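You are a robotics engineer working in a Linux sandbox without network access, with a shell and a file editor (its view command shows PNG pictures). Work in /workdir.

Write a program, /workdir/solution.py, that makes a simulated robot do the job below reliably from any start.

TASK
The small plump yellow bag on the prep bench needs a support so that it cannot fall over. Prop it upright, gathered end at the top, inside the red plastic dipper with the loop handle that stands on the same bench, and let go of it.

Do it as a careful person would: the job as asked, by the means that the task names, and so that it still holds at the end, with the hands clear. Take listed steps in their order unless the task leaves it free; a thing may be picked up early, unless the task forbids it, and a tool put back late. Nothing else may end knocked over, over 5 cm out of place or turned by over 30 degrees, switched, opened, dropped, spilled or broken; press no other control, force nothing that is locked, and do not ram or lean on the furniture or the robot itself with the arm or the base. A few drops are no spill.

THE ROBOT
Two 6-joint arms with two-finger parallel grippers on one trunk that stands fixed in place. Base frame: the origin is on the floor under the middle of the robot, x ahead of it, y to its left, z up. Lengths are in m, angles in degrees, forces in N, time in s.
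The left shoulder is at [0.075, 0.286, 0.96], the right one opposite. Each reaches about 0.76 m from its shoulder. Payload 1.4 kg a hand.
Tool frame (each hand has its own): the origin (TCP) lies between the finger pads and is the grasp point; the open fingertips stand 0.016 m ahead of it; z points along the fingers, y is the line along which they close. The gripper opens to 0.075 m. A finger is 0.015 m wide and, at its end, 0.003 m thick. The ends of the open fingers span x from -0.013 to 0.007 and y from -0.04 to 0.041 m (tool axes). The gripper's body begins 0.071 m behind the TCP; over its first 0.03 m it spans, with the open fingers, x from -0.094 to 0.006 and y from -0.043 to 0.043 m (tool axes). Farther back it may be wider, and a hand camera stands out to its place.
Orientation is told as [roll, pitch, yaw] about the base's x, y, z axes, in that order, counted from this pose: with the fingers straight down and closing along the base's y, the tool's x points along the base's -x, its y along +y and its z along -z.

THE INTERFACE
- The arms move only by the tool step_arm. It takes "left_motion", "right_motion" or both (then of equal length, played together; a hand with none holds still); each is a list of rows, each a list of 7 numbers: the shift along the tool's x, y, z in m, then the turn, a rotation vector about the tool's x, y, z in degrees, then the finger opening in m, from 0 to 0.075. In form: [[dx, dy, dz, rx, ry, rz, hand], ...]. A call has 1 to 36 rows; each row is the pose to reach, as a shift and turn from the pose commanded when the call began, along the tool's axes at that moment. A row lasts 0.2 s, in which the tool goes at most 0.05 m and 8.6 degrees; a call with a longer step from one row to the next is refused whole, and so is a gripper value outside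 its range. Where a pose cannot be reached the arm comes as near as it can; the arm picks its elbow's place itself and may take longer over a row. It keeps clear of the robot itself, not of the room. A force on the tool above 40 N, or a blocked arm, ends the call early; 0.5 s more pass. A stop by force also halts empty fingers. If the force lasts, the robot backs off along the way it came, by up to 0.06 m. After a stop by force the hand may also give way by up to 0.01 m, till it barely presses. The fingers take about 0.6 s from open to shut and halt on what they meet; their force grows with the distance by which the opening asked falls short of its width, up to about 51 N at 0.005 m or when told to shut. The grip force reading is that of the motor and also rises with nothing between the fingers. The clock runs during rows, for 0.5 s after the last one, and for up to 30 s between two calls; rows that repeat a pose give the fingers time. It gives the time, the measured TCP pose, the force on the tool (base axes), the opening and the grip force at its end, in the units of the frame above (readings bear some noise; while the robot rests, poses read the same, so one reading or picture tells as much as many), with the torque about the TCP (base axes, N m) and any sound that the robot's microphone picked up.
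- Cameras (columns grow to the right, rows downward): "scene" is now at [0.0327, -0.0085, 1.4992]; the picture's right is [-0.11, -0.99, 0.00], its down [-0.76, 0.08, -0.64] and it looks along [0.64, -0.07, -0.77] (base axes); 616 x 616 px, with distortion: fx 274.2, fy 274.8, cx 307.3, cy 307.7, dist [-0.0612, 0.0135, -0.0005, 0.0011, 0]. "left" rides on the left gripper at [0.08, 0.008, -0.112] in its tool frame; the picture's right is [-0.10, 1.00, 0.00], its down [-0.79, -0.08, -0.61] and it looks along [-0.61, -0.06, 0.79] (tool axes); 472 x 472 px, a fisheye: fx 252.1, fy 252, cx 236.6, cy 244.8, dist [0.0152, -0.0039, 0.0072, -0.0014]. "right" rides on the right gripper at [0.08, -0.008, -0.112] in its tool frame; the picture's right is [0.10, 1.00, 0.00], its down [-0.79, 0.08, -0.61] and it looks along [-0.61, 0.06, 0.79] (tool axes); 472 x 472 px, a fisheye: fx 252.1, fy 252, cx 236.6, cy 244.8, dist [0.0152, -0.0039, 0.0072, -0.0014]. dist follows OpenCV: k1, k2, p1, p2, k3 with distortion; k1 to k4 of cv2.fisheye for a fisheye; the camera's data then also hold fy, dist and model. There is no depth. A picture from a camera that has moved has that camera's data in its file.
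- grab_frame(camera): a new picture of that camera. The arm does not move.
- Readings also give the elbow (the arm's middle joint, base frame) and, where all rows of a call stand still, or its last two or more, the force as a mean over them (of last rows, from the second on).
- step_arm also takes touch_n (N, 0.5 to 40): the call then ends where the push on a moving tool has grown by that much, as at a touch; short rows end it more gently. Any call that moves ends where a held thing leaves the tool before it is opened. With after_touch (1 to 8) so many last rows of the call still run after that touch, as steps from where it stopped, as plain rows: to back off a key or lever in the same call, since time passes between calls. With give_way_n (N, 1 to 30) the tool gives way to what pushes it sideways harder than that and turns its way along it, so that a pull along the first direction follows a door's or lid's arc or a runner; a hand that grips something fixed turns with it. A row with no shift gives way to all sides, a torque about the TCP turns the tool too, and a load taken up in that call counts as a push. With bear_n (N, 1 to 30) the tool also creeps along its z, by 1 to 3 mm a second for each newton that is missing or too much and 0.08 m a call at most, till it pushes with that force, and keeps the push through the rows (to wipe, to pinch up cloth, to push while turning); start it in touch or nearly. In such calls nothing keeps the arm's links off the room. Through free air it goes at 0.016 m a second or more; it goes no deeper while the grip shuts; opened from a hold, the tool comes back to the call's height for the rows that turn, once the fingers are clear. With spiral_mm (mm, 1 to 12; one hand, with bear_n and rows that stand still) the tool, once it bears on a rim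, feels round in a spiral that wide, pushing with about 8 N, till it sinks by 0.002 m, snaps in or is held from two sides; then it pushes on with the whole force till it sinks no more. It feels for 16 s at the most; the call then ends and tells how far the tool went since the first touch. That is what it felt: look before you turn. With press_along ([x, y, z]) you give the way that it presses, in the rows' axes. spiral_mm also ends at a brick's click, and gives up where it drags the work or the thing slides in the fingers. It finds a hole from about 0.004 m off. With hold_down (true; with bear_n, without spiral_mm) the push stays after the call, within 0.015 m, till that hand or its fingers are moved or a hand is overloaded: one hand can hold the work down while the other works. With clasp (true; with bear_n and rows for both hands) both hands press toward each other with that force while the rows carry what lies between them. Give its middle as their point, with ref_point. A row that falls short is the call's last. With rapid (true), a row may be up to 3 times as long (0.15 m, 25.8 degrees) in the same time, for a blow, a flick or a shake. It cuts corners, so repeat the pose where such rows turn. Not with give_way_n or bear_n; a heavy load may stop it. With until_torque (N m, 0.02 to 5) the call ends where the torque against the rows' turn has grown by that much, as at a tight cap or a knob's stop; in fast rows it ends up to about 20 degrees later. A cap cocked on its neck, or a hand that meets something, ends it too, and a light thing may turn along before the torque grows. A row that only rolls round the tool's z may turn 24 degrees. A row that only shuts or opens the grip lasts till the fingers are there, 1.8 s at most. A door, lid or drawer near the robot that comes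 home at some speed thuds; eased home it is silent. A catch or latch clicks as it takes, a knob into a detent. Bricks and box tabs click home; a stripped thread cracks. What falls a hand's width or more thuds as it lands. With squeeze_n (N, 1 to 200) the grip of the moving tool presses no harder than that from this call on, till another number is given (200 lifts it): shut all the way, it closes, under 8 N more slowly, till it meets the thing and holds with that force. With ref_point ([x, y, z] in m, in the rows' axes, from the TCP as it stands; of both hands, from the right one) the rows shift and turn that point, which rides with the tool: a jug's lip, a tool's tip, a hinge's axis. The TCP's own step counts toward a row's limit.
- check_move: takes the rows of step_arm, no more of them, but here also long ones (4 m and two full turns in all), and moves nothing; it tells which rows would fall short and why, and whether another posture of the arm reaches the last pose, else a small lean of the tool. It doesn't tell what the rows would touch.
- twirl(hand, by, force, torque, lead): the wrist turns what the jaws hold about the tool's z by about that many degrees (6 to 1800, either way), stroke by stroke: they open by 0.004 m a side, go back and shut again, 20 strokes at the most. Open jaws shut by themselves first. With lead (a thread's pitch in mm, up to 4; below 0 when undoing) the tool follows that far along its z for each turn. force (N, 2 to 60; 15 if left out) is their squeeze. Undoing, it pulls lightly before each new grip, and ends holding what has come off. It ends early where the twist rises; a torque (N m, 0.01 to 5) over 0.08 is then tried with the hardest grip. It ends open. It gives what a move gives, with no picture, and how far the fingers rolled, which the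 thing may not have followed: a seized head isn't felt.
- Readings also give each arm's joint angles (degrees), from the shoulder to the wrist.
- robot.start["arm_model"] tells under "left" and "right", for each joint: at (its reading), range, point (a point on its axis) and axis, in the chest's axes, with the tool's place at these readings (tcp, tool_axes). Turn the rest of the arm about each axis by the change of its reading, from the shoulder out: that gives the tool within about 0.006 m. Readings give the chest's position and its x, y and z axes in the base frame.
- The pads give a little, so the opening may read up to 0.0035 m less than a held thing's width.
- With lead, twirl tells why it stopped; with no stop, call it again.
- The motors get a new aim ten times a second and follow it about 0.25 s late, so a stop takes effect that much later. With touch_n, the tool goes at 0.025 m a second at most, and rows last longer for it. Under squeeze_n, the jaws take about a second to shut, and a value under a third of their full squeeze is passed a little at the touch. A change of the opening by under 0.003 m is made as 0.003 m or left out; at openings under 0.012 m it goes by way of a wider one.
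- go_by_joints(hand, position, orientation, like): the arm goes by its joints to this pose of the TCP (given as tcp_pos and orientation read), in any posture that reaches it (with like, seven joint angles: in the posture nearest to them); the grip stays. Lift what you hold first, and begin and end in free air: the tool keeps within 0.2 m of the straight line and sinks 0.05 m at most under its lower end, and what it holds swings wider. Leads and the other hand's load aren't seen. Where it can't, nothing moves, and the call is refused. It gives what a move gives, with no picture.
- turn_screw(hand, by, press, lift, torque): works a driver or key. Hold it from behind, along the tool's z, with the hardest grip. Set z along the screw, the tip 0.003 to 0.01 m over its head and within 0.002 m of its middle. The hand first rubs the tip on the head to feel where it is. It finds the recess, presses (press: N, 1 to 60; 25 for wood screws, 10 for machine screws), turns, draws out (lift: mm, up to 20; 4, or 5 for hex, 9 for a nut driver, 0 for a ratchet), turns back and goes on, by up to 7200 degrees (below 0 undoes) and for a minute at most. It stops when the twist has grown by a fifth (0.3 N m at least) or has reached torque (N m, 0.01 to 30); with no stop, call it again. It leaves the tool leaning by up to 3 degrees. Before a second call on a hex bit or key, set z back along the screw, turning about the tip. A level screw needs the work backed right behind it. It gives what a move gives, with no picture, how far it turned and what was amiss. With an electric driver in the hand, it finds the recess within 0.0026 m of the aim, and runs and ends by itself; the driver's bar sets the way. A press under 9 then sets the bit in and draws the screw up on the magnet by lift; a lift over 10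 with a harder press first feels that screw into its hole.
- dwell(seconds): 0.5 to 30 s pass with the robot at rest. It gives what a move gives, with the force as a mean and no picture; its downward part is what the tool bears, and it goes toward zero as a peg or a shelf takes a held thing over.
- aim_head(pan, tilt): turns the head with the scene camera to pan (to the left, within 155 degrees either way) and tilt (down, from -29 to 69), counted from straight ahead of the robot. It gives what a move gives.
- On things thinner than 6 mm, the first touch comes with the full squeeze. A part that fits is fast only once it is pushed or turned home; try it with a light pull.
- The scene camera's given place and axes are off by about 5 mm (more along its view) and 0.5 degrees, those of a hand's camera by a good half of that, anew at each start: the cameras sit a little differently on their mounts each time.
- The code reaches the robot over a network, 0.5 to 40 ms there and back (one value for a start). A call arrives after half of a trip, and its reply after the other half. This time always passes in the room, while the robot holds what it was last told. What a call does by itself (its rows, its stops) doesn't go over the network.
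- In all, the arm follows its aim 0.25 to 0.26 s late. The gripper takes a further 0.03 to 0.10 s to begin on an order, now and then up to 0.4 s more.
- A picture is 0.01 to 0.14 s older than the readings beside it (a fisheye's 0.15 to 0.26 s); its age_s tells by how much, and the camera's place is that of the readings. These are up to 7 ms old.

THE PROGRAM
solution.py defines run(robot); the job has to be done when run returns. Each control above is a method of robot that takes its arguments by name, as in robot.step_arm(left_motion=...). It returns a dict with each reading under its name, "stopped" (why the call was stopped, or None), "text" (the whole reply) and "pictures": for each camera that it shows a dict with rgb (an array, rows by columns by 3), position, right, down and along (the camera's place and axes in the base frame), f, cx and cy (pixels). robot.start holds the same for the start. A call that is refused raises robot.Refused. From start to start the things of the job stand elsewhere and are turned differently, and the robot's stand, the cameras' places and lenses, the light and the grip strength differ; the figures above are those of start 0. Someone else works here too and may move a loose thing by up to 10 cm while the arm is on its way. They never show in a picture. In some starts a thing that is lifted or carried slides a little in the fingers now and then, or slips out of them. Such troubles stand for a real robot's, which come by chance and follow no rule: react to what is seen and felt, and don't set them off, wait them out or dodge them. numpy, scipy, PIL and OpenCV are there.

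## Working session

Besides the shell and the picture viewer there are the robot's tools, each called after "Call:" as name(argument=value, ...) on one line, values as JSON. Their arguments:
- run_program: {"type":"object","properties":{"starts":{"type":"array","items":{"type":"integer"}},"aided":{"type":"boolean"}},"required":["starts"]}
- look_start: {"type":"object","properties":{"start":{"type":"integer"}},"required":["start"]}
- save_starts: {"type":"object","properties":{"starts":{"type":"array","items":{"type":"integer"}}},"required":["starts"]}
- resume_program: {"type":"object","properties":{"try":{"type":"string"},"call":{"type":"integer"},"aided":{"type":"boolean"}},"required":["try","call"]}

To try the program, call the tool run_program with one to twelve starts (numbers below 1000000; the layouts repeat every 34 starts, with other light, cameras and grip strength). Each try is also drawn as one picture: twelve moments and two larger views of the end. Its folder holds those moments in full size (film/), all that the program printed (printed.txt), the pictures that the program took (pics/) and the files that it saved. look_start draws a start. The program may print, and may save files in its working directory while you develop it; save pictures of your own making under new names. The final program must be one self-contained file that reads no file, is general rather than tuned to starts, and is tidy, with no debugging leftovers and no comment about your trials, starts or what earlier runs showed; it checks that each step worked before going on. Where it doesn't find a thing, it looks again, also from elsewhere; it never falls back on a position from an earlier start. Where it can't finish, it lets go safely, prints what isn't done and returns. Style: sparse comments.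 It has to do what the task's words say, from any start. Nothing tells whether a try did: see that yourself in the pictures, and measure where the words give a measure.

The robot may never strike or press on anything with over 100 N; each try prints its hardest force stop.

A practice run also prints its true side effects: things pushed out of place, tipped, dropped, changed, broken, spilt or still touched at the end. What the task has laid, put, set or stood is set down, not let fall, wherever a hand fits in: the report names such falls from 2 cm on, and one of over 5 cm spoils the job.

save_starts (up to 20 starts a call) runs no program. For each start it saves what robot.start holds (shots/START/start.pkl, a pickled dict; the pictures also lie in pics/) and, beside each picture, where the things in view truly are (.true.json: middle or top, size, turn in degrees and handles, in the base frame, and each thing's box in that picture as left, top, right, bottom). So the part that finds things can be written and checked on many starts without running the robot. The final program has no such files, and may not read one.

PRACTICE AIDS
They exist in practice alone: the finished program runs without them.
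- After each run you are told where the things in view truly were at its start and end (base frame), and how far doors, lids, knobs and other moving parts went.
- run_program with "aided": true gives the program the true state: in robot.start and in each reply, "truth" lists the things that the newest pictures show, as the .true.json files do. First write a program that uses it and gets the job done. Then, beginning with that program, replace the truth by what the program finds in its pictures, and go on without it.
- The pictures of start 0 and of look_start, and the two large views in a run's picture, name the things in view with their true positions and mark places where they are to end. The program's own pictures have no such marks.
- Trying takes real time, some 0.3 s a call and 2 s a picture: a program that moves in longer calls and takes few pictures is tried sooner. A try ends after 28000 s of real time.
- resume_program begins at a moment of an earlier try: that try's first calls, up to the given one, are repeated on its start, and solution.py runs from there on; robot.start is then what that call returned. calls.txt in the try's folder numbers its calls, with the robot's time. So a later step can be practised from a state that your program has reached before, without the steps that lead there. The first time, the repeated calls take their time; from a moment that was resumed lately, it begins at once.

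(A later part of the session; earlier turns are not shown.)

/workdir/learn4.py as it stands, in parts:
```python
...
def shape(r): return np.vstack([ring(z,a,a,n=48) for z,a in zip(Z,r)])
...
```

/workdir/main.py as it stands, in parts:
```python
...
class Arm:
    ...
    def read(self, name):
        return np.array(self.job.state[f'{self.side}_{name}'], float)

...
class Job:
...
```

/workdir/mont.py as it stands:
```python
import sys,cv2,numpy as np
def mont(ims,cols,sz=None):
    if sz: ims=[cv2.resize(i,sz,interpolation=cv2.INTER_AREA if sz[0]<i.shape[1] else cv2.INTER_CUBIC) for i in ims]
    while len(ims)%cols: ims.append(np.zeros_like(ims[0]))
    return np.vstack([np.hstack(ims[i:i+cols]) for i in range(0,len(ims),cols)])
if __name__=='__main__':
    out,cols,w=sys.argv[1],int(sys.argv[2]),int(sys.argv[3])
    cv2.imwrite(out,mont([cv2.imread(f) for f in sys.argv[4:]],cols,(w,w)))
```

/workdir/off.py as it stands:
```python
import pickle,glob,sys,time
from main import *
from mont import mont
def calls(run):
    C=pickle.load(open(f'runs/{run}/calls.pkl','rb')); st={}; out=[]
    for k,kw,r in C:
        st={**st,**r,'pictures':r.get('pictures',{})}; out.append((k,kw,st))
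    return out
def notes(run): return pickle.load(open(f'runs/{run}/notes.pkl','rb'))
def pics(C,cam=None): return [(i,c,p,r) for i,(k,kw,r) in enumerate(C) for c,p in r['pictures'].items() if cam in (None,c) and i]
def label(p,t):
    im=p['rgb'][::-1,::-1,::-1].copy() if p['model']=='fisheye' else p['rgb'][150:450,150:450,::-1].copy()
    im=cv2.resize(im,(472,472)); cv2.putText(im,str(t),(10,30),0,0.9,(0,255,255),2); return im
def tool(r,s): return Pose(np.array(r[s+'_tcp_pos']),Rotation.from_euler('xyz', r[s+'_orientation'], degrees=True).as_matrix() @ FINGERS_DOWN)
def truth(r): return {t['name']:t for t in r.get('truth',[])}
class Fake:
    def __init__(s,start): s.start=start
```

View /workdir/runs/039_start85/film.png

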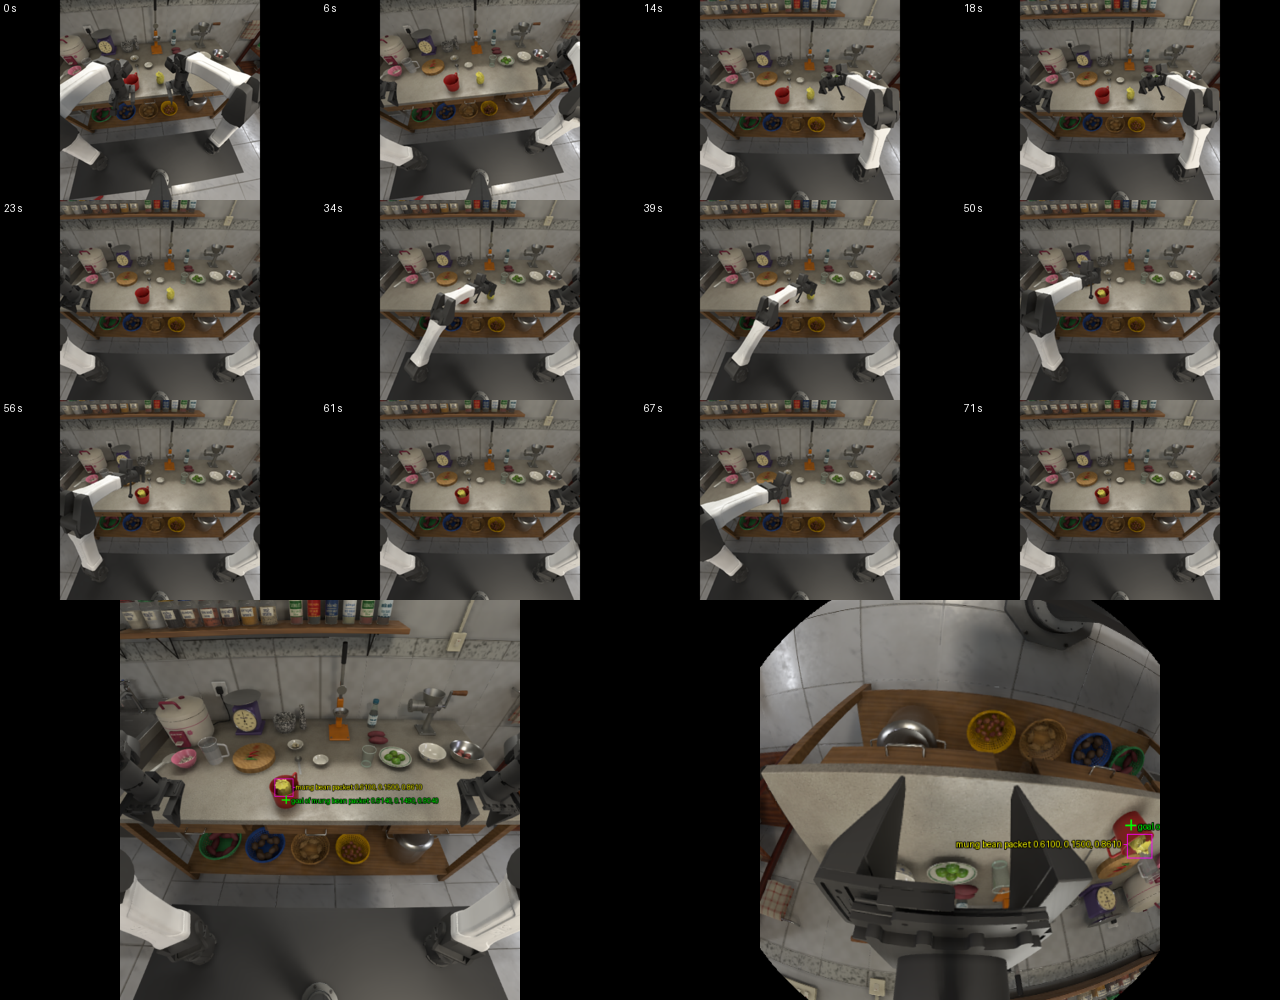

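Call:
run_program(starts=[20,21,22,23,24,25,26,27,28,29,30,31])

```text
start 20: the program ran to its end; ended at 79 s after 56 calls; force stops 0; side effects: none; picture: runs/040_start20/film.png
truly, at the start (base frame, m): mung bean packet middle [0.604, -0.237, 0.857], turned -37.0 degrees; water dipper middle [0.55, 0.083, 0.845], turned 81.0 degrees
truly, at the end (base frame, m): mung bean packet middle [0.564, 0.069, 0.861], turned 19.0 degrees; dipper top [0.547, 0.06, 0.804], turned 82.0 degrees
truly, parts that move: spoon drawer slides from 0 (shut) to 315 (open) mm: 0 at the start, 0 to 0 on the way, 0 at the end; utensil drawer slides from 0 (shut) to 315 (open) mm: 0 at the start, 0 to 0 on the way, 0 at the end

start 21: the program ran to its end; ended at 82 s after 59 calls; force stops 0; side effects: none; picture: runs/040_start21/film.png
truly, at the start (base frame, m): mung bean packet middle [0.57, -0.124, 0.857], turned 36.0 degrees; water dipper middle [0.581, 0.055, 0.845], turned -45.0 degrees
truly, at the end (base frame, m): mung bean packet middle [0.566, 0.078, 0.861], turned 37.0 degrees; dipper top [0.564, 0.072, 0.804], turned -45.0 degrees
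truly, parts that move: spoon drawer slides from 0 (shut) to 315 (open) mm: 0 at the start, 0 to 0 on the way, 0 at the end

start 22: the program ran to its end; ended at 81 s after 64 calls; force stops 0; side effects: none; picture: runs/040_start22/film.png
truly, at the start (base frame, m): mung bean packet middle [0.622, -0.033, 0.857], turned -94.0 degrees; dipper top [0.543, 0.157, 0.804], turned -177.0 degrees; water dipper middle [0.519, 0.155, 0.845], turned -177.0 degrees
truly, at the end (base frame, m): mung bean packet middle [0.549, 0.166, 0.861], turned -110.0 degrees; dipper top [0.543, 0.157, 0.804], turned -177.0 degrees; water dipper middle [0.519, 0.155, 0.845], turned -177.0 degrees
truly, parts that move: spoon drawer slides from 0 (shut) to 315 (open) mm: 0 at the start, 0 to 0 on the way, 0 at the end

start 23: the program ran to its end; ended at 74 s after 52 calls; force stops 0; side effects: none; picture: runs/040_start23/film.png
truly, at the start (base frame, m): mung bean packet middle [0.516, -0.188, 0.857], turned 27.0 degrees; dipper top [0.602, 0.119, 0.804], turned -110.0 degrees; water dipper middle [0.594, 0.096, 0.845], turned -110.0 degrees
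truly, at the end (base frame, m): mung bean packet middle [0.615, 0.078, 0.861], turned 9.0 degrees; dipper top [0.605, 0.097, 0.804], turned -111.0 degrees
truly, parts that move: spoon drawer slides from 0 (shut) to 315 (open) mm: 0 at the start, 0 to 0 on the way, 0 at the end; chopstick drawer slides from 0 (shut) to 315 (open) mm: 0 at the start, 0 to 0 on the way, 0 at the end

start 24: the program ran to its end; ended at 80 s after 57 calls; force stops 0; side effects: none; picture: runs/040_start24/film.png
truly, at the start (base frame, m): mung bean packet middle [0.653, -0.24, 0.857], turned -61.0 degrees; dipper top [0.587, 0.134, 0.804], turned -59.0 degrees; water dipper middle [0.599, 0.113, 0.845], turned -59.0 degrees
truly, at the end (base frame, m): mung bean packet middle [0.599, 0.137, 0.861], turned 18.0 degrees; dipper top [0.588, 0.131, 0.804], turned -57.0 degrees; water dipper middle [0.601, 0.111, 0.845], turned -57.0 degrees
truly, parts that move: utensil drawer slides from 0 (shut) to 315 (open) mm: 0 at the start, 0 to 0 on the way, 0 at the end; spoon drawer slides from 0 (shut) to 315 (open) mm: 0 at the start, 0 to 0 on the way, 0 at the end

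start 25: the program ran to its end; ended at 77 s after 55 calls; force stops 0; side effects: none; picture: runs/040_start25/film.png
truly, at the start (base frame, m): mung bean packet middle [0.57, -0.06, 0.857], turned 85.0 degrees; water dipper middle [0.585, 0.125, 0.845], turned -44.0 degrees
truly, at the end (base frame, m): mung bean packet middle [0.574, 0.146, 0.861], turned 48.0 degrees; dipper top [0.568, 0.142, 0.804], turned -44.0 degrees; water dipper middle [0.585, 0.125, 0.845], turned -44.0 degrees
truly, parts that move: spoon drawer slides from 0 (shut) to 315 (open) mm: 0 at the start, 0 to 0 on the way, 0 at the end

start 26: the program ran to its end; ended at 84 s after 56 calls; force stops 0; side effects: none; picture: runs/040_start26/film.png
truly, at the start (base frame, m): mung bean packet middle [0.697, -0.239, 0.857], turned 109.0 degrees; water dipper middle [0.55, 0.077, 0.845], turned -45.0 degrees
truly, at the end (base frame, m): mung bean packet middle [0.541, 0.096, 0.861], turned -172.0 degrees; dipper top [0.533, 0.094, 0.804], turned -45.0 degrees
truly, parts that move: spoon drawer slides from 0 (shut) to 315 (open) mm: 0 at the start, 0 to 0 on the way, 0 at the end; utensil drawer slides from 0 (shut) to 315 (open) mm: 0 at the start, 0 to 0 on the way, 0 at the end

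start 27: the program ran to its end; ended at 87 s after 57 calls; force stops 0; side effects: none; picture: runs/040_start27/film.png
truly, at the start (base frame, m): mung bean packet middle [0.59, -0.091, 0.857], turned 144.0 degrees; water dipper middle [0.575, 0.103, 0.845], turned -38.0 degrees
truly, at the end (base frame, m): mung bean packet middle [0.565, 0.119, 0.861], turned 161.0 degrees; dipper top [0.556, 0.118, 0.804], turned -38.0 degrees; water dipper middle [0.575, 0.103, 0.845], turned -38.0 degrees
truly, parts that move: spoon drawer slides from 0 (shut) to 315 (open) mm: 0 at the start, 0 to 0 on the way, 0 at the end; utensil drawer slides from 0 (shut) to 315 (open) mm: 0 at the start, 0 to 0 on the way, 0 at the end

start 28: the program ran to its end; ended at 95 s after 65 calls; force stops 0; side effects: none; picture: runs/040_start28/film.png
truly, at the start (base frame, m): mung bean packet middle [0.642, -0.207, 0.857], turned 103.0 degrees; water dipper middle [0.586, 0.069, 0.845], turned -29.0 degrees
truly, at the end (base frame, m): mung bean packet middle [0.567, 0.081, 0.861], turned -159.0 degrees; dipper top [0.565, 0.081, 0.804], turned -29.0 degrees
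truly, parts that move: spoon drawer slides from 0 (shut) to 315 (open) mm: 0 at the start, 0 to 0 on the way, 0 at the end; utensil drawer slides from 0 (shut) to 315 (open) mm: 0 at the start, 0 to 0 on the way, 0 at the end

start 29: the program ran to its end; ended at 73 s after 55 calls; force stops 0; side effects: none; picture: runs/040_start29/film.png
truly, at the start (base frame, m): mung bean packet middle [0.548, -0.138, 0.857], turned -106.0 degrees; water dipper middle [0.591, 0.091, 0.845], turned -173.0 degrees
truly, at the end (base frame, m): mung bean packet middle [0.616, 0.099, 0.861], turned -114.0 degrees; dipper top [0.614, 0.094, 0.804], turned -173.0 degrees
truly, parts that move: spoon drawer slides from 0 (shut) to 315 (open) mm: 0 at the start, 0 to 0 on the way, 0 at the end

start 30: the program ran to its end; ended at 79 s after 57 calls; force stops 0; side effects: none; picture: runs/040_start30/film.png
truly, at the start (base frame, m): mung bean packet middle [0.6, -0.075, 0.857], turned 64.0 degrees; water dipper middle [0.517, 0.165, 0.845], turned 112.0 degrees
truly, at the end (base frame, m): mung bean packet middle [0.513, 0.137, 0.863], turned 53.0 degrees; dipper top [0.527, 0.141, 0.804], turned 112.0 degrees; water dipper middle [0.518, 0.163, 0.845], turned 112.0 degrees
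truly, parts that move: spoon drawer slides from 0 (shut) to 315 (open) mm: 0 at the start, 0 to 0 on the way, 0 at the end

start 31: the program ran to its end; ended at 86 s after 59 calls; force stops 0; side effects: none; picture: runs/040_start31/film.png
truly, at the start (base frame, m): mung bean packet middle [0.6, -0.098, 0.857], turned -151.0 degrees; water dipper middle [0.582, 0.134, 0.845], turned -135.0 degrees
truly, at the end (base frame, m): mung bean packet middle [0.611, 0.153, 0.861], turned -165.0 degrees; dipper top [0.599, 0.151, 0.804], turned -135.0 degrees; water dipper middle [0.582, 0.134, 0.845], turned -135.0 degrees
truly, parts that move: spoon drawer slides from 0 (shut) to 315 (open) mm: 0 at the start, 0 to 0 on the way, 0 at the end
```

View /workdir/runs/040_start23/film.png

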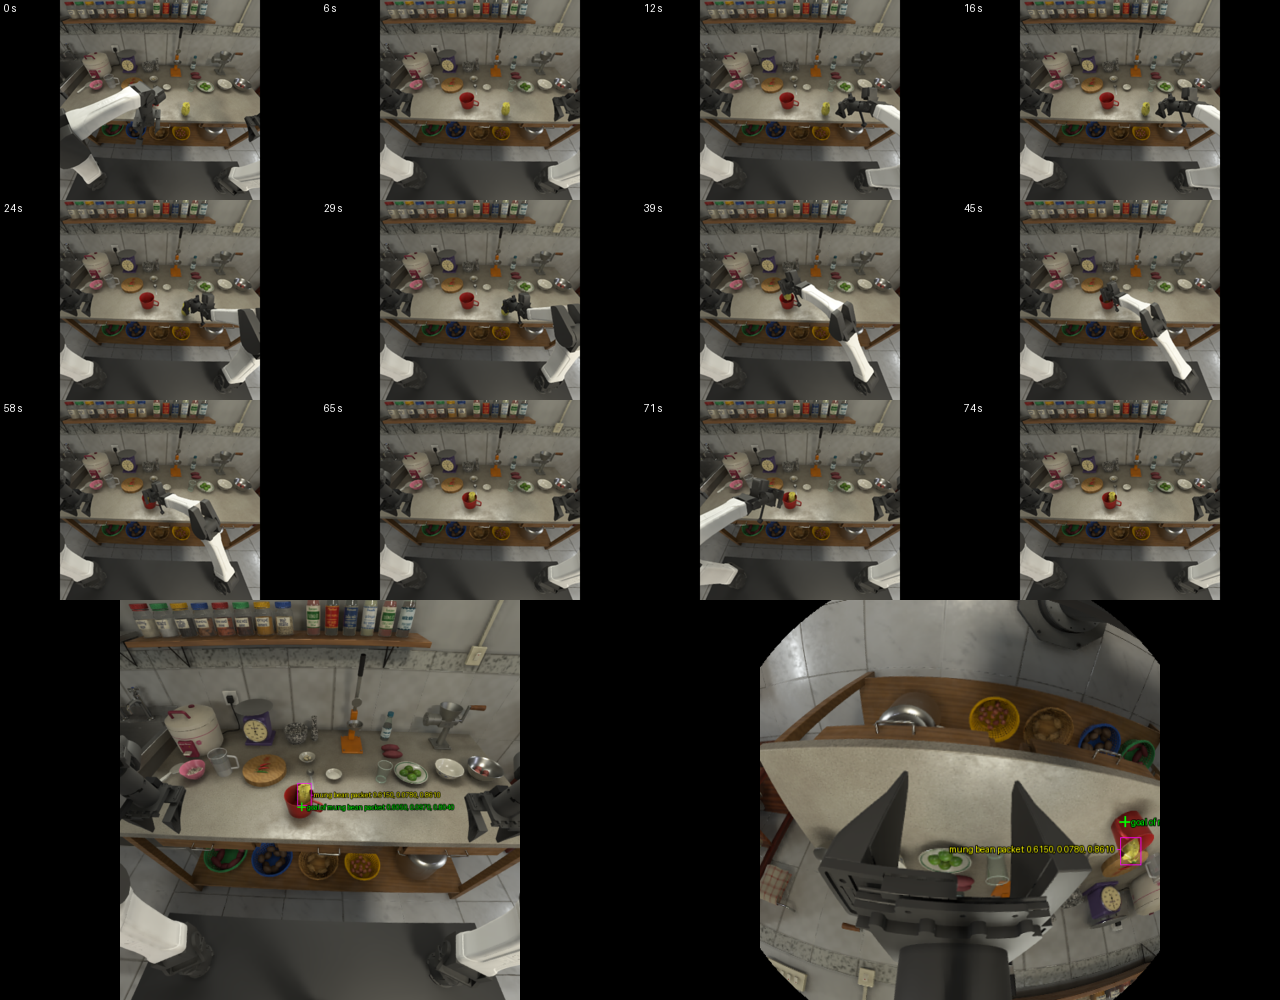

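```bash
cd /workdir && for s in 20 21 22 23 24 25 26 27 28 29 30 31; do echo "== $s: $(cat runs/040_start$s/printed.txt 2>/dev/null | head -3)"; done; ls runs/040_start23 runs/040_start23/pics runs/040_start23/film; cat runs/040_start23/calls.txt
```

```text
== 20: 
== 21: 
== 22: 
== 23: 
== 24: 
== 25: 
== 26: 
== 27: 
== 28: 
== 29: 
== 30: 
== 31: 
runs/040_start23:
calls.txt
film
film.png
pics
printed.txt
solution.py

runs/040_start23/film:
00_0s.png
01_6s.png
02_12s.png
03_16s.png
04_24s.png
05_29s.png
06_39s.png
07_45s.png
08_58s.png
09_65s.png
10_71s.png
11_74s.png

runs/040_start23/pics:
000_left.json
000_left.png
000_right.json
000_right.png
000_scene.json
000_scene.png
002_left.json
002_left.png
005_right.json
005_right.png
006_scene.json
006_scene.png
008_right.json
008_right.png
011_right.json
011_right.png
012_scene.json
012_scene.png
014_scene.json
014_scene.png
015_right.json
015_right.png
017_right.json
017_right.png
019_right.json
019_right.png
022_right.json
022_right.png
024_right.json
024_right.png
027_right.json
027_right.png
029_right.json
029_right.png
031_right.json
031_right.png
032_scene.json
032_scene.png
035_right.json
035_right.png
037_right.json
037_right.png
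039_right.json
039_right.png
042_right.json
042_right.png
057_scene.json
057_scene.png
059_left.json
059_left.png
1 3.8 s step_arm
2 3.8 s grab_frame
3 5.8 s step_arm
4 5.9 s grab_frame
5 6.0 s grab_frame
6 9.5 s step_arm
7 9.6 s grab_frame
8 12.0 s step_arm
9 12.0 s grab_frame
10 16.3 s grab_frame
11 18.1 s step_arm
12 18.2 s grab_frame
13 18.3 s grab_frame
14 20.4 s step_arm
15 20.4 s grab_frame
16 22.2 s step_arm
17 22.2 s grab_frame
18 23.9 s step_arm
19 23.9 s grab_frame
20 25.5 s step_arm
21 25.6 s grab_frame
22 29.2 s step_arm
23 29.2 s grab_frame
24 31.1 s step_arm
25 31.1 s grab_frame
26 33.4 s step_arm
27 33.4 s grab_frame
28 33.5 s grab_frame
29 38.6 s step_arm
30 38.7 s grab_frame
31 40.8 s step_arm
32 40.8 s grab_frame
33 43.2 s step_arm
34 43.2 s grab_frame
35 45.1 s step_arm
36 45.1 s grab_frame
37 46.4 s step_arm
38 47.6 s step_arm
39 48.7 s step_arm
40 49.9 s step_arm
41 52.4 s step_arm
42 53.8 s step_arm
43 55.1 s step_arm
44 56.3 s step_arm
45 58.5 s step_arm
46 60.2 s step_arm
47 65.0 s step_arm
48 65.0 s grab_frame
49 68.9 s step_arm
50 69.0 s grab_frame
51 70.8 s step_arm
52 74.0 s step_arm
```

```bash
cd /workdir && python3 - <<'E'
import cv2, numpy as np
d='runs/040_start23/'
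a=[]
for f in ['pics/032_scene.png','film/06_39s.png','film/07_45s.png','film/08_58s.png','film/09_65s.png','pics/057_scene.png']:
    im=cv2.imread(d+f); print(f,im.shape)
    s=im.shape[0]/616
    x0,y0=int(210*s),int(240*s)
    c=im[y0:y0+int(130*s),x0:x0+int(130*s)]
    c=cv2.resize(c,(472,472),interpolation=cv2.INTER_CUBIC); cv2.putText(c,f,(5,20),0,0.6,(255,255,255),2); a.append(c)
b=[]
for f in ['pics/039_right.png','pics/042_right.png','pics/059_left.png']:
    c=cv2.imread(d+f); cv2.putText(c,f,(5,20),0,0.6,(255,255,255),2); b.append(c)
cv2.imwrite('v/s23.png',np.vstack([np.hstack(a[:3]),np.hstack(a[3:]),np.hstack(b)]))
E
```

```text
pics/032_scene.png (616, 616, 3)
film/06_39s.png (400, 640, 3)
film/07_45s.png (400, 640, 3)
film/08_58s.png (400, 640, 3)
film/09_65s.png (400, 640, 3)
pics/057_scene.png (616, 616, 3)
```

View /workdir/v/s23.png

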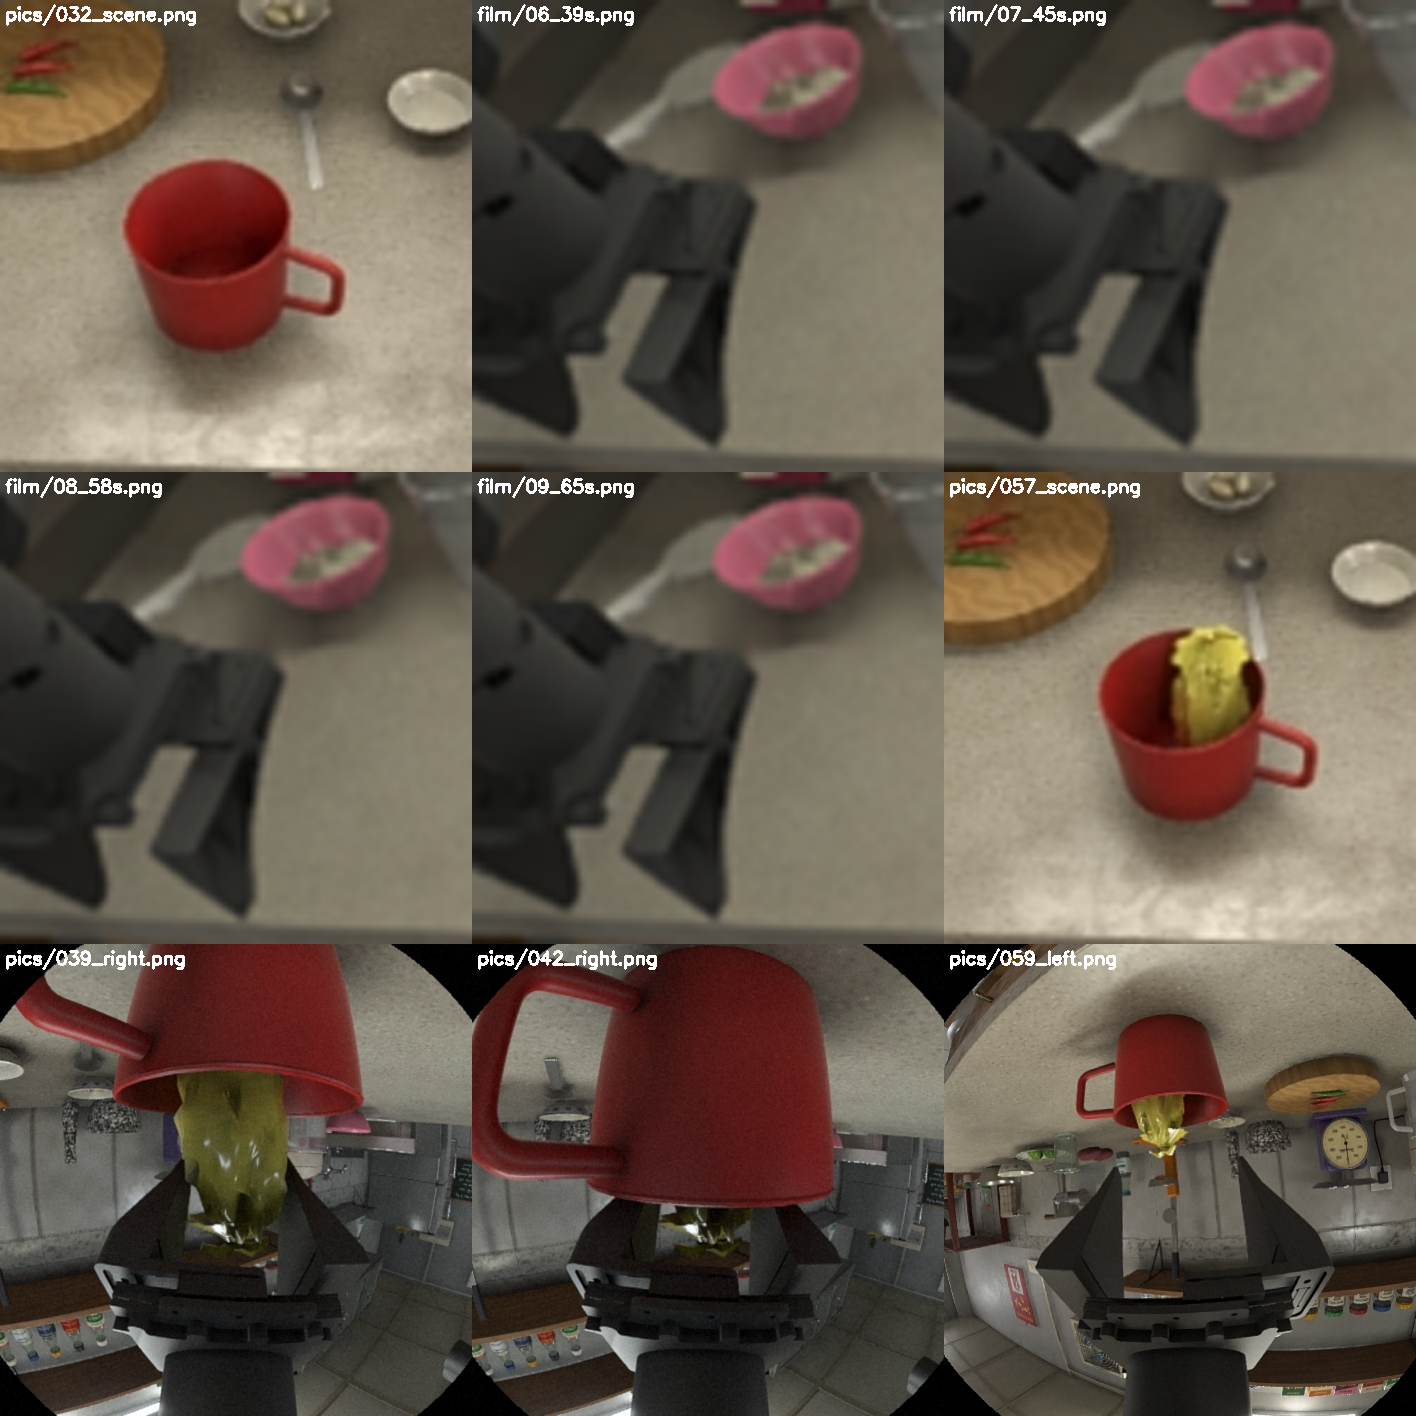

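```bash
cd /workdir && cat dbg.py; ls *.py; cat show.py | head -40
```

```text
import pickle, traceback
class Spy:
    def __init__(self, robot):
        self._r = robot; self.calls = []; self.notes = []
    def __getattr__(self, k):
        v = getattr(self._r, k)
        if k in ('start', 'Refused') or not callable(v): return v
        def f(**kw):
            r = v(**kw); self.calls.append((k, kw, dict(r))); return r
        return f
    def save(self):
        pickle.dump([('start', {}, dict(self._r.start))] + self.calls, open('calls.pkl', 'wb'))
        pickle.dump(self.notes, open('notes.pkl', 'wb'))
_run = run
def _plain(x):
    if isinstance(x, Arm): return x.side
    if isinstance(x, (View, Job)): return None
    if isinstance(x, np.ndarray) and x.size > 50: return None
    if isinstance(x, dict): return [_plain(y) for y in x.items()]
    if isinstance(x, (tuple, list)): return [_plain(y) for y in x]
    return None if callable(x) else x
def run(robot):
    spy = Spy(robot)
    def wrap(owner, name):
        fn = owner[name] if isinstance(owner, dict) else getattr(owner, name)
        def g(*a, **k):
            n0 = len(spy.calls)
            try: out = fn(*a, **k)
            except Exception as e:
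                if name in ('next_step', 'clear_hands', 'put_on_bench'): print(len(spy.calls), name, 'TROUBLE', e)
                spy.notes.append((name, n0, len(spy.calls), _plain(a), 'EXC ' + str(e), None)); raise
            if name == 'touch_down' and 'truth' in robot.start: spy.grab_frame(camera=a[1].side)
            if name == 'plan': print(len(spy.calls), 'plan', 'stands' if stands(a[1]) else 'lies %.0f' % bearing(a[1].R[:, 2]), a[1].pos[:2].round(2), out[0].arm.side, 'h', round(out[0].heading), 'l', out[0].lean, round(out[0].height, 3), 'askew', round(askew(a[1], out[0].heading)), out[1] and out[1].pos.round(2))
            if name == 'inspect': print('inspect', round(out, 1))
            spy.notes.append((name, n0, len(spy.calls), _plain(a), _plain(out), _plain(a[1].held) if name == 'check_hold' else None)); return out
        if isinstance(owner, dict): owner[name] = g
        else: setattr(owner, name, g)
    for n in ('sight_bag', 'sight_dipper', 'find_bag', 'find_dipper', 'mount_error', 'best_turn', 'plan', 'bag_inside'): wrap(globals(), n)
    for n in ('check_hold', 'touch_down', 'take', 'let_go', 'next_step', 'clear_hands', 'inspect', 'put_on_bench', 'study'): wrap(Job, n)
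    wrap(Arm, 'move')
    try: _run(spy)
    finally:
        spy.grab_frame(camera='scene'); spy.save()
calls.py
cam.py
data.py
dbg.py
dist.py
drop.py
e.py
e1.py
e2.py
e3.py
e4.py
e5.py
e6.py
e7.py
e8.py
ed.py
hook.py
hull.py
hv.py
jl.py
l2.py
l3.py
learn.py
learn2.py
learn3.py
learn4.py
learn5.py
lib.py
main.py
main_v1.py
main_v2.py
mont.py
off.py
r2.py
reach.py
rel.py
rel2.py
res.py
ret.py
show.py
side.py
solution.py
sv.py
t1.py
t10.py
t11.py
t12.py
t13.py
t14.py
t15.py
t16.py
t17.py
t18.py
t19.py
t2.py
t3.py
t4.py
t5.py
t6.py
t7.py
t8.py
t9.py
tab.py
tdz.py
vis.py
x1.py
x2.py
x3.py
x4.py
x5.py
x6.py
from off import *
run=sys.argv[1]; C=calls(run); N=notes(run)
lo=int(sys.argv[2]) if len(sys.argv)>2 else 0; hi=int(sys.argv[3]) if len(sys.argv)>3 else 9999
def fp(p):
    if p is None or isinstance(p,str): return str(p)
    pos,R=p; return f'{(np.array(pos)*1000).round().astype(int)} yaw {bearing(R[:,0]):.0f} tilt {angle(R[:,2],UP):.1f}>{bearing(R[:,2]):.0f}'
for name,n0,n1,a,out,ex in N:
    if not lo<=n1<=hi: continue
    r=C[n1][2]; B=truth(r).get('mung bean packet'); B=B and (B['centre'],B['yaw'],B.get('tilt'))
    if name=='move':
        g=Pose(*a[1]); t=tool(r,a[0])
        print(n1,f"t{r['t']:.0f} move {a[0][0]} {(g.pos*1000).round().astype(int)} h{bearing(g.R[:,1])-90:.0f} l{angle(g.R[:,2],-UP)*-np.sign(g.R[2,0]):.0f} err {((t.pos-g.pos)*1000).round()} {np.degrees(np.linalg.norm(turn_vector(t.R@g.R.T))):.0f}d Fz {r[a[0]+'_wrist_force'][2]} op {r[a[0]+'_opening']}",out or '')
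    elif name in('sight_bag',): print(n1,name,fp(out),'|',B)
    elif name=='find_bag': print(n1,name,[fp(o) for o in out],'|',B)
    elif name in('best_turn','bag_inside'): print(n1,name,out if isinstance(out,str) else (round(float(out[0]),2),fp(out[1])),'|',B)
    elif name in('sight_dipper','find_dipper'):
        T=truth(r).get('dipper'); print(n1,name,fp(out),'|',T and (T['top'],T['yaw']))
    elif name=='check_hold':
        h=ex and Pose(*ex)
        print(n1,name,out or '',h and ((h.pos*1000).round(), fp(compose(tool(r,a[1]),h))),'|',B)
    elif name=='mount_error': print(n1,name,(out*1000).round(1))
    elif name in('plan','study','take','clear_hands','put_on_bench'):
        if isinstance(out,str): print(n1,name,out)
    else: print(n1,name,out,B if name=='touch_down' else '')
```

```bash
cd /workdir && cat > watch.py <<'E'


_send = Arm.send
_td = Job.touch_down
_park = Job.park
_W = [False]
def _send2(self, rows, **o):
    _send(self, rows, **o)
    if _W[0]:
        r = self.job.robot.grab_frame(camera='scene'); self.job.robot.grab_frame(camera=self.side)
        print('watch', r['t'], self.read('tcp_pos'), self.read('orientation'), self.read('opening'), self.read('wrist_force'))
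        for t in r.get('truth', []): print('    ', {k: v for k, v in t.items() if k != 'box'} if 'mung' in str(t) or 'dipper' in str(t) else '')
def _td2(self, *a, **k):
    _W[0] = True
    return _td(self, *a, **k)
def _park2(self, *a, **k):
    try: return _park(self, *a, **k)
    finally:
        if a[0].side == getattr(self, '_last', a[0].side): pass
Arm.send = _send2; Job.touch_down = _td2
_sv = Job.survey
def _sv2(self):
    _W[0] = False
    return _sv(self)
Job.survey = _sv2
E
cat main.py watch.py dbg.py > solution.py
```

```text
(no output)
```

Call:
run_program(starts=[23,20,30], aided=true)

```text
start 23: the program crashed; ended at 46 s after 40 calls; force stops 0; side effects: mung bean packet is still touched; picture: runs/041_start23/film.png
truly, at the start (base frame, m): mung bean packet middle [0.516, -0.188, 0.857], turned 27.0 degrees; dipper top [0.602, 0.119, 0.804], turned -110.0 degrees; water dipper middle [0.594, 0.096, 0.845], turned -110.0 degrees
truly, at the end (base frame, m): mung bean packet middle [0.605, 0.12, 0.872], turned 31.0 degrees; dipper top [0.602, 0.119, 0.804], turned -110.0 degrees; water dipper middle [0.594, 0.096, 0.845], turned -110.0 degrees; soup spoon middle [0.789, 0.06, 0.806], turned 10.0 degrees; spoon drawer middle [0.653, -0.03, 0.689], slid to 0.0 (shut 0.0, open 0.315); chilli middle [0.8, 0.303, 0.834], turned -90.0 degrees; sauce dish middle [0.81, -0.05, 0.813], turned -90.0 degrees; chilli middle [0.827, 0.303, 0.834], turned -75.0 degrees; round chopping block middle [0.84, 0.3, 0.815], turned -90.0 degrees; chilli middle [0.855, 0.302, 0.834], turned -60.0 degrees; garlic clove middle [0.929, 0.096, 0.818], turned -120.0 degrees; garlic dish middle [0.94, 0.09, 0.814], turned -90.0 degrees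; garlic clove middle [0.951, 0.096, 0.818], turned 120.0 degrees; measuring jug middle [0.83, 0.486, 0.86], turned -90.0 degrees; chopstick drawer middle [0.653, 0.52, 0.689], slid to 0.0 (shut 0.0, open 0.315)
truly, parts that move: spoon drawer slides from 0 (shut) to 315 (open) mm: 0 at the start, 0 to 0 on the way, 0 at the end; chopstick drawer slides from 0 (shut) to 315 (open) mm: 0 at the start, 0 to 0 on the way, 0 at the end
10 plan stands [ 0.51 -0.19] right h 34 l 60 0.081 askew 14 None
39 next_step TROUBLE 't'
Traceback (most recent call last):
  File "solution.py", line 1168, in run
    try: _run(spy)
         ~~~~^^^^^
  File "solution.py", line 1099, in run
    Job(robot).work()
    ~~~~~~~~~~~~~~~^^
  File "solution.py", line 1090, in work
    done = self.next_step()
  File "solution.py", line 1155, in g
    try: out = fn(*a, **k)
               ~~^^^^^^^^^
  File "solution.py", line 1076, in next_step
    self.carry(grasp, stop)
    ~~~~~~~~~~^^^^^^^^^^^^^
  File "solution.py", line 1031, in carry
    self.put_in_dipper(grasp)
    ~~~~~~~~~~~~~~~~~~^^^^^^^
  File "solution.py", line 1016, in put_in_dipper
    self.touch_down(arm, inside(seen, arm.held, goal.R, 0), 0.015)
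    ~~~~~~~~~~~~~~~^^^^^^^^^^^^^^^^^^^^^^^^^^^^^^^^^^^^^^^^^^^^^^^
  File "solution.py", line 1155, in g
    try: out = fn(*a, **k)
               ~~^^^^^^^^^
  File "solution.py", line 1114, in _td2
    return _td(self, *a, **k)
  File "solution.py", line 948, in touch_down
    arm.move(at_level(goal, before - 0.004))
    ~~~~~~~~^^^^^^^^^^^^^^^^^^^^^^^^^^^^^^^^
  File "solution.py", line 1155, in g
    try: out = fn(*a, **k)
               ~~^^^^^^^^^
  File "solution.py", line 549, in move
    self.follow(path[i:i + 35], self.load if load is None else load)
    ~~~~~~~~~~~^^^^^^^^^^^^^^^^^^^^^^^^^^^^^^^^^^^^^^^^^^^^^^^^^^^^^
  File "solution.py", line 567, in follow
    self.send(rows + rows[-1:] * 2)
    ~~~~~~~~~^^^^^^^^^^^^^^^^^^^^^^
  File "solution.py", line 1110, in _send2
    print('watch', r['t'], self.read('tcp_pos'), self.read('orientation'), self.read('opening'), self.read('wrist_force'))
                   ~^^^^^
KeyError: 't'

start 20: the program crashed; ended at 48 s after 41 calls; force stops 0; side effects: mung bean packet is still touched; picture: runs/041_start20/film.png
truly, at the start (base frame, m): mung bean packet middle [0.604, -0.237, 0.857], turned -37.0 degrees; water dipper middle [0.55, 0.083, 0.845], turned 81.0 degrees
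truly, at the end (base frame, m): mung bean packet middle [0.55, 0.063, 0.869], turned 19.0 degrees; water dipper middle [0.55, 0.083, 0.845], turned 81.0 degrees; spoon drawer middle [0.653, 0.02, 0.689], slid to 0.0 (shut 0.0, open 0.315); soup spoon middle [0.789, 0.11, 0.806], turned 10.0 degrees; sauce dish middle [0.81, 0.0, 0.813], turned -90.0 degrees; chilli middle [0.8, 0.353, 0.834], turned -90.0 degrees; garlic clove middle [0.929, 0.146, 0.818], turned -120.0 degrees; juice glass middle [0.8, -0.235, 0.848], turned -90.0 degrees; garlic clove middle [0.94, 0.127, 0.818], turned 0.0 degrees; garlic dish middle [0.94, 0.14, 0.814], turned -90.0 degrees; chilli middle [0.827, 0.353, 0.834], turned -75.0 degrees; round chopping block middle [0.84, 0.35, 0.815], turned -90.0 degrees; garlic clove middle [0.951, 0.146, 0.818], turned 120.0 degrees; chilli middle [0.855, 0.352, 0.834], turned -60.0 degrees
truly, parts that move: spoon drawer slides from 0 (shut) to 315 (open) mm: 0 at the start, 0 to 0 on the way, 0 at the end; utensil drawer slides from 0 (shut) to 315 (open) mm: 0 at the start, 0 to 0 on the way, 0 at the end
11 plan stands [ 0.61 -0.24] right h -14 l 45 0.076 askew 12 None
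40 next_step TROUBLE 't'
Traceback (most recent call last):
  File "solution.py", line 1168, in run
    try: _run(spy)
         ~~~~^^^^^
  File "solution.py", line 1099, in run
    Job(robot).work()
    ~~~~~~~~~~~~~~~^^
  File "solution.py", line 1090, in work
    done = self.next_step()
  File "solution.py", line 1155, in g
    try: out = fn(*a, **k)
               ~~^^^^^^^^^
  File "solution.py", line 1076, in next_step
    self.carry(grasp, stop)
    ~~~~~~~~~~^^^^^^^^^^^^^
  File "solution.py", line 1031, in carry
    self.put_in_dipper(grasp)
    ~~~~~~~~~~~~~~~~~~^^^^^^^
  File "solution.py", line 1016, in put_in_dipper
    self.touch_down(arm, inside(seen, arm.held, goal.R, 0), 0.015)
    ~~~~~~~~~~~~~~~^^^^^^^^^^^^^^^^^^^^^^^^^^^^^^^^^^^^^^^^^^^^^^^
  File "solution.py", line 1155, in g
    try: out = fn(*a, **k)
               ~~^^^^^^^^^
  File "solution.py", line 1114, in _td2
    return _td(self, *a, **k)
  File "solution.py", line 948, in touch_down
    arm.move(at_level(goal, before - 0.004))
    ~~~~~~~~^^^^^^^^^^^^^^^^^^^^^^^^^^^^^^^^
  File "solution.py", line 1155, in g
    try: out = fn(*a, **k)
               ~~^^^^^^^^^
  File "solution.py", line 549, in move
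    self.follow(path[i:i + 35], self.load if load is None else load)
    ~~~~~~~~~~~^^^^^^^^^^^^^^^^^^^^^^^^^^^^^^^^^^^^^^^^^^^^^^^^^^^^^
  File "solution.py", line 567, in follow
    self.send(rows + rows[-1:] * 2)
    ~~~~~~~~~^^^^^^^^^^^^^^^^^^^^^^
  File "solution.py", line 1110, in _send2
    print('watch', r['t'], self.read('tcp_pos'), self.read('orientation'), self.read('opening'), self.read('wrist_force'))
                   ~^^^^^
KeyError: 't'

start 30: the program crashed; ended at 45 s after 41 calls; force stops 0; side effects: mung bean packet is still touched; picture: runs/041_start30/film.png
truly, at the start (base frame, m): mung bean packet middle [0.6, -0.075, 0.857], turned 64.0 degrees; water dipper middle [0.517, 0.165, 0.845], turned 112.0 degrees
truly, at the end (base frame, m): mung bean packet middle [0.53, 0.151, 0.864], turned 60.0 degrees; water dipper middle [0.517, 0.165, 0.845], turned 112.0 degrees; spoon drawer middle [0.653, 0.02, 0.689], slid to 0.0 (shut 0.0, open 0.315); soup spoon middle [0.789, 0.11, 0.806], turned 10.0 degrees; sauce dish middle [0.81, 0.0, 0.813], turned -90.0 degrees; chilli middle [0.8, 0.353, 0.834], turned -90.0 degrees; chilli middle [0.827, 0.353, 0.834], turned -75.0 degrees; round chopping block middle [0.84, 0.35, 0.815], turned -90.0 degrees; chilli middle [0.855, 0.352, 0.834], turned -60.0 degrees; garlic clove middle [0.929, 0.146, 0.818], turned -120.0 degrees; garlic clove middle [0.94, 0.127, 0.818], turned 0.0 degrees; garlic dish middle [0.94, 0.14, 0.814], turned -90.0 degrees; garlic clove middle [0.951, 0.146, 0.818], turned 120.0 degrees
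truly, parts that move: spoon drawer slides from 0 (shut) to 315 (open) mm: 0 at the start, 0 to 0 on the way, 0 at the end
11 plan stands [ 0.6  -0.07] right h 48 l 55 0.079 askew 15 None
40 next_step TROUBLE 't'
Traceback (most recent call last):
  File "solution.py", line 1168, in run
    try: _run(spy)
         ~~~~^^^^^
  File "solution.py", line 1099, in run
    Job(robot).work()
    ~~~~~~~~~~~~~~~^^
  File "solution.py", line 1090, in work
    done = self.next_step()
  File "solution.py", line 1155, in g
    try: out = fn(*a, **k)
               ~~^^^^^^^^^
  File "solution.py", line 1076, in next_step
    self.carry(grasp, stop)
    ~~~~~~~~~~^^^^^^^^^^^^^
  File "solution.py", line 1031, in carry
    self.put_in_dipper(grasp)
    ~~~~~~~~~~~~~~~~~~^^^^^^^
  File "solution.py", line 1016, in put_in_dipper
    self.touch_down(arm, inside(seen, arm.held, goal.R, 0), 0.015)
    ~~~~~~~~~~~~~~~^^^^^^^^^^^^^^^^^^^^^^^^^^^^^^^^^^^^^^^^^^^^^^^
  File "solution.py", line 1155, in g
    try: out = fn(*a, **k)
               ~~^^^^^^^^^
  File "solution.py", line 1114, in _td2
    return _td(self, *a, **k)
  File "solution.py", line 948, in touch_down
    arm.move(at_level(goal, before - 0.004))
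    ~~~~~~~~^^^^^^^^^^^^^^^^^^^^^^^^^^^^^^^^
  File "solution.py", line 1155, in g
    try: out = fn(*a, **k)
               ~~^^^^^^^^^
  File "solution.py", line 549, in move
    self.follow(path[i:i + 35], self.load if load is None else load)
    ~~~~~~~~~~~^^^^^^^^^^^^^^^^^^^^^^^^^^^^^^^^^^^^^^^^^^^^^^^^^^^^^
  File "solution.py", line 567, in follow
    self.send(rows + rows[-1:] * 2)
    ~~~~~~~~~^^^^^^^^^^^^^^^^^^^^^^
  File "solution.py", line 1110, in _send2
    print('watch', r['t'], self.read('tcp_pos'), self.read('orientation'), self.read('opening'), self.read('wrist_force'))
                   ~^^^^^
KeyError: 't'
```

```bash
cd /workdir && cat > watch.py <<'E'


_send = Arm.send
_td = Job.touch_down
_W = [False]
def _send2(self, rows, **o):
    _send(self, rows, **o)
    if _W[0]:
        self.job.robot.grab_frame(camera='scene'); self.job.robot.grab_frame(camera=self.side)
def _td2(self, *a, **k):
    _W[0] = True
    return _td(self, *a, **k)
Arm.send = _send2; Job.touch_down = _td2
_sv = Job.survey
def _sv2(self):
    _W[0] = False
    return _sv(self)
Job.survey = _sv2
E
cat main.py watch.py dbg.py > solution.py; cat off.py hv.py
```

```text
import pickle,glob,sys,time
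from main import *
from mont import mont
def calls(run):
    C=pickle.load(open(f'runs/{run}/calls.pkl','rb')); st={}; out=[]
    for k,kw,r in C:
        st={**st,**r,'pictures':r.get('pictures',{})}; out.append((k,kw,st))
    return out
def notes(run): return pickle.load(open(f'runs/{run}/notes.pkl','rb'))
def pics(C,cam=None): return [(i,c,p,r) for i,(k,kw,r) in enumerate(C) for c,p in r['pictures'].items() if cam in (None,c) and i]
def label(p,t):
    im=p['rgb'][::-1,::-1,::-1].copy() if p['model']=='fisheye' else p['rgb'][150:450,150:450,::-1].copy()
    im=cv2.resize(im,(472,472)); cv2.putText(im,str(t),(10,30),0,0.9,(0,255,255),2); return im
def tool(r,s): return Pose(np.array(r[s+'_tcp_pos']),Rotation.from_euler('xyz', r[s+'_orientation'], degrees=True).as_matrix() @ FINGERS_DOWN)
def truth(r): return {t['name']:t for t in r.get('truth',[])}
class Fake:
    def __init__(s,start): s.start=start
from off import *
run=sys.argv[1]; C=calls(run); N=notes(run); lo=int(sys.argv[2]); hi=int(sys.argv[3]) if len(sys.argv)>3 else 999
mounts=dict(zip(('left','right'),[n[4] for n in N if n[0]=='mount_error']))
ims=[]
for i,c,p,r in pics(C):
    if not lo<=i<=hi or c=='scene': continue
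    v=View(p); t=tool(r,c); v.pos=v.pos+t.R@mounts[c]; im=v.rgb[:,:,::-1].copy()
    cv2.drawContours(im,cv2.findContours(v.yellow.astype(np.uint8),1,1)[0],-1,(255,0,0),1)
    for name,n0,n1,a,out,ex in N:
        if n1!=i: continue
        pose=None
        if name=='check_hold' and ex: pose,shape=compose(t,Pose(*ex)),BAG
        if name=='sight_bag' and not isinstance(out,str): pose,shape=Pose(*out),BAG
        if name=='sight_dipper' and not isinstance(out,str): pose,shape=Pose(*out),DIPPER
        if pose: cv2.drawContours(im,cv2.findContours(v.silhouette(shape,pose).astype(np.uint8),1,1)[0],-1,(0,255,0) if shape is DIPPER else (0,0,255),1)
    im=im[::-1,::-1].copy(); cv2.putText(im,str(i),(10,30),0,0.9,(0,255,255),2); ims.append(im)
cv2.imwrite('v/m1.png',mont(ims[:12],4))
```

Call:
run_program(starts=[23,20,30], aided=true)

```text
start 23: the program ran to its end; ended at 77 s after 76 calls; force stops 0; side effects: none; picture: runs/042_start23/film.png
truly, at the start (base frame, m): mung bean packet middle [0.516, -0.188, 0.857], turned 27.0 degrees; dipper top [0.602, 0.119, 0.804], turned -110.0 degrees; water dipper middle [0.594, 0.096, 0.845], turned -110.0 degrees
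truly, at the end (base frame, m): mung bean packet middle [0.618, 0.12, 0.861], turned 35.0 degrees; dipper top [0.602, 0.117, 0.804], turned -108.0 degrees
truly, parts that move: spoon drawer slides from 0 (shut) to 315 (open) mm: 0 at the start, 0 to 0 on the way, 0 at the end; chopstick drawer slides from 0 (shut) to 315 (open) mm: 0 at the start, 0 to 0 on the way, 0 at the end
10 plan stands [ 0.51 -0.19] right h 34 l 60 0.081 askew 13 None
inspect 2.4

start 20: the program ran to its end; ended at 81 s after 92 calls; force stops 0; side effects: none; picture: runs/042_start20/film.png
truly, at the start (base frame, m): mung bean packet middle [0.604, -0.237, 0.857], turned -37.0 degrees; water dipper middle [0.55, 0.083, 0.845], turned 81.0 degrees
truly, at the end (base frame, m): mung bean packet middle [0.553, 0.062, 0.861], turned 10.0 degrees; dipper top [0.546, 0.06, 0.804], turned 81.0 degrees
truly, parts that move: spoon drawer slides from 0 (shut) to 315 (open) mm: 0 at the start, 0 to 0 on the way, 0 at the end; utensil drawer slides from 0 (shut) to 315 (open) mm: 0 at the start, 0 to 0 on the way, 0 at the end
11 plan stands [ 0.62 -0.24] right h -9 l 45 0.076 askew 16 None
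inspect 3.4

start 30: the program ran to its end; ended at 75 s after 83 calls; force stops 0; side effects: none; picture: runs/042_start30/film.png
truly, at the start (base frame, m): mung bean packet middle [0.6, -0.075, 0.857], turned 64.0 degrees; water dipper middle [0.517, 0.165, 0.845], turned 112.0 degrees
truly, at the end (base frame, m): mung bean packet middle [0.532, 0.152, 0.861], turned 59.0 degrees; dipper top [0.526, 0.143, 0.804], turned 112.0 degrees; water dipper middle [0.517, 0.165, 0.845], turned 112.0 degrees
truly, parts that move: spoon drawer slides from 0 (shut) to 315 (open) mm: 0 at the start, 0 to 0 on the way, 0 at the end
11 plan stands [ 0.6  -0.07] right h 48 l 55 0.079 askew 15 None
inspect 0.9
```

```bash
cd /workdir && cat > peek.py <<'E'
def run(robot):
    s = robot.start
    for k in ('t','right_tcp_pos','right_orientation','right_opening','right_wrist_force','right_grasp_force','stopped'): print(k, s.get(k))
    for c in ('scene', 'right'):
        r = robot.grab_frame(camera=c)
    for t in r.get('truth', []):
        if 'mung' in t['name'] or 'dipper' in t['name']: print({k: v for k, v in t.items() if k != 'box'})
E
cp peek.py solution.py
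```

```text
(no output)
```

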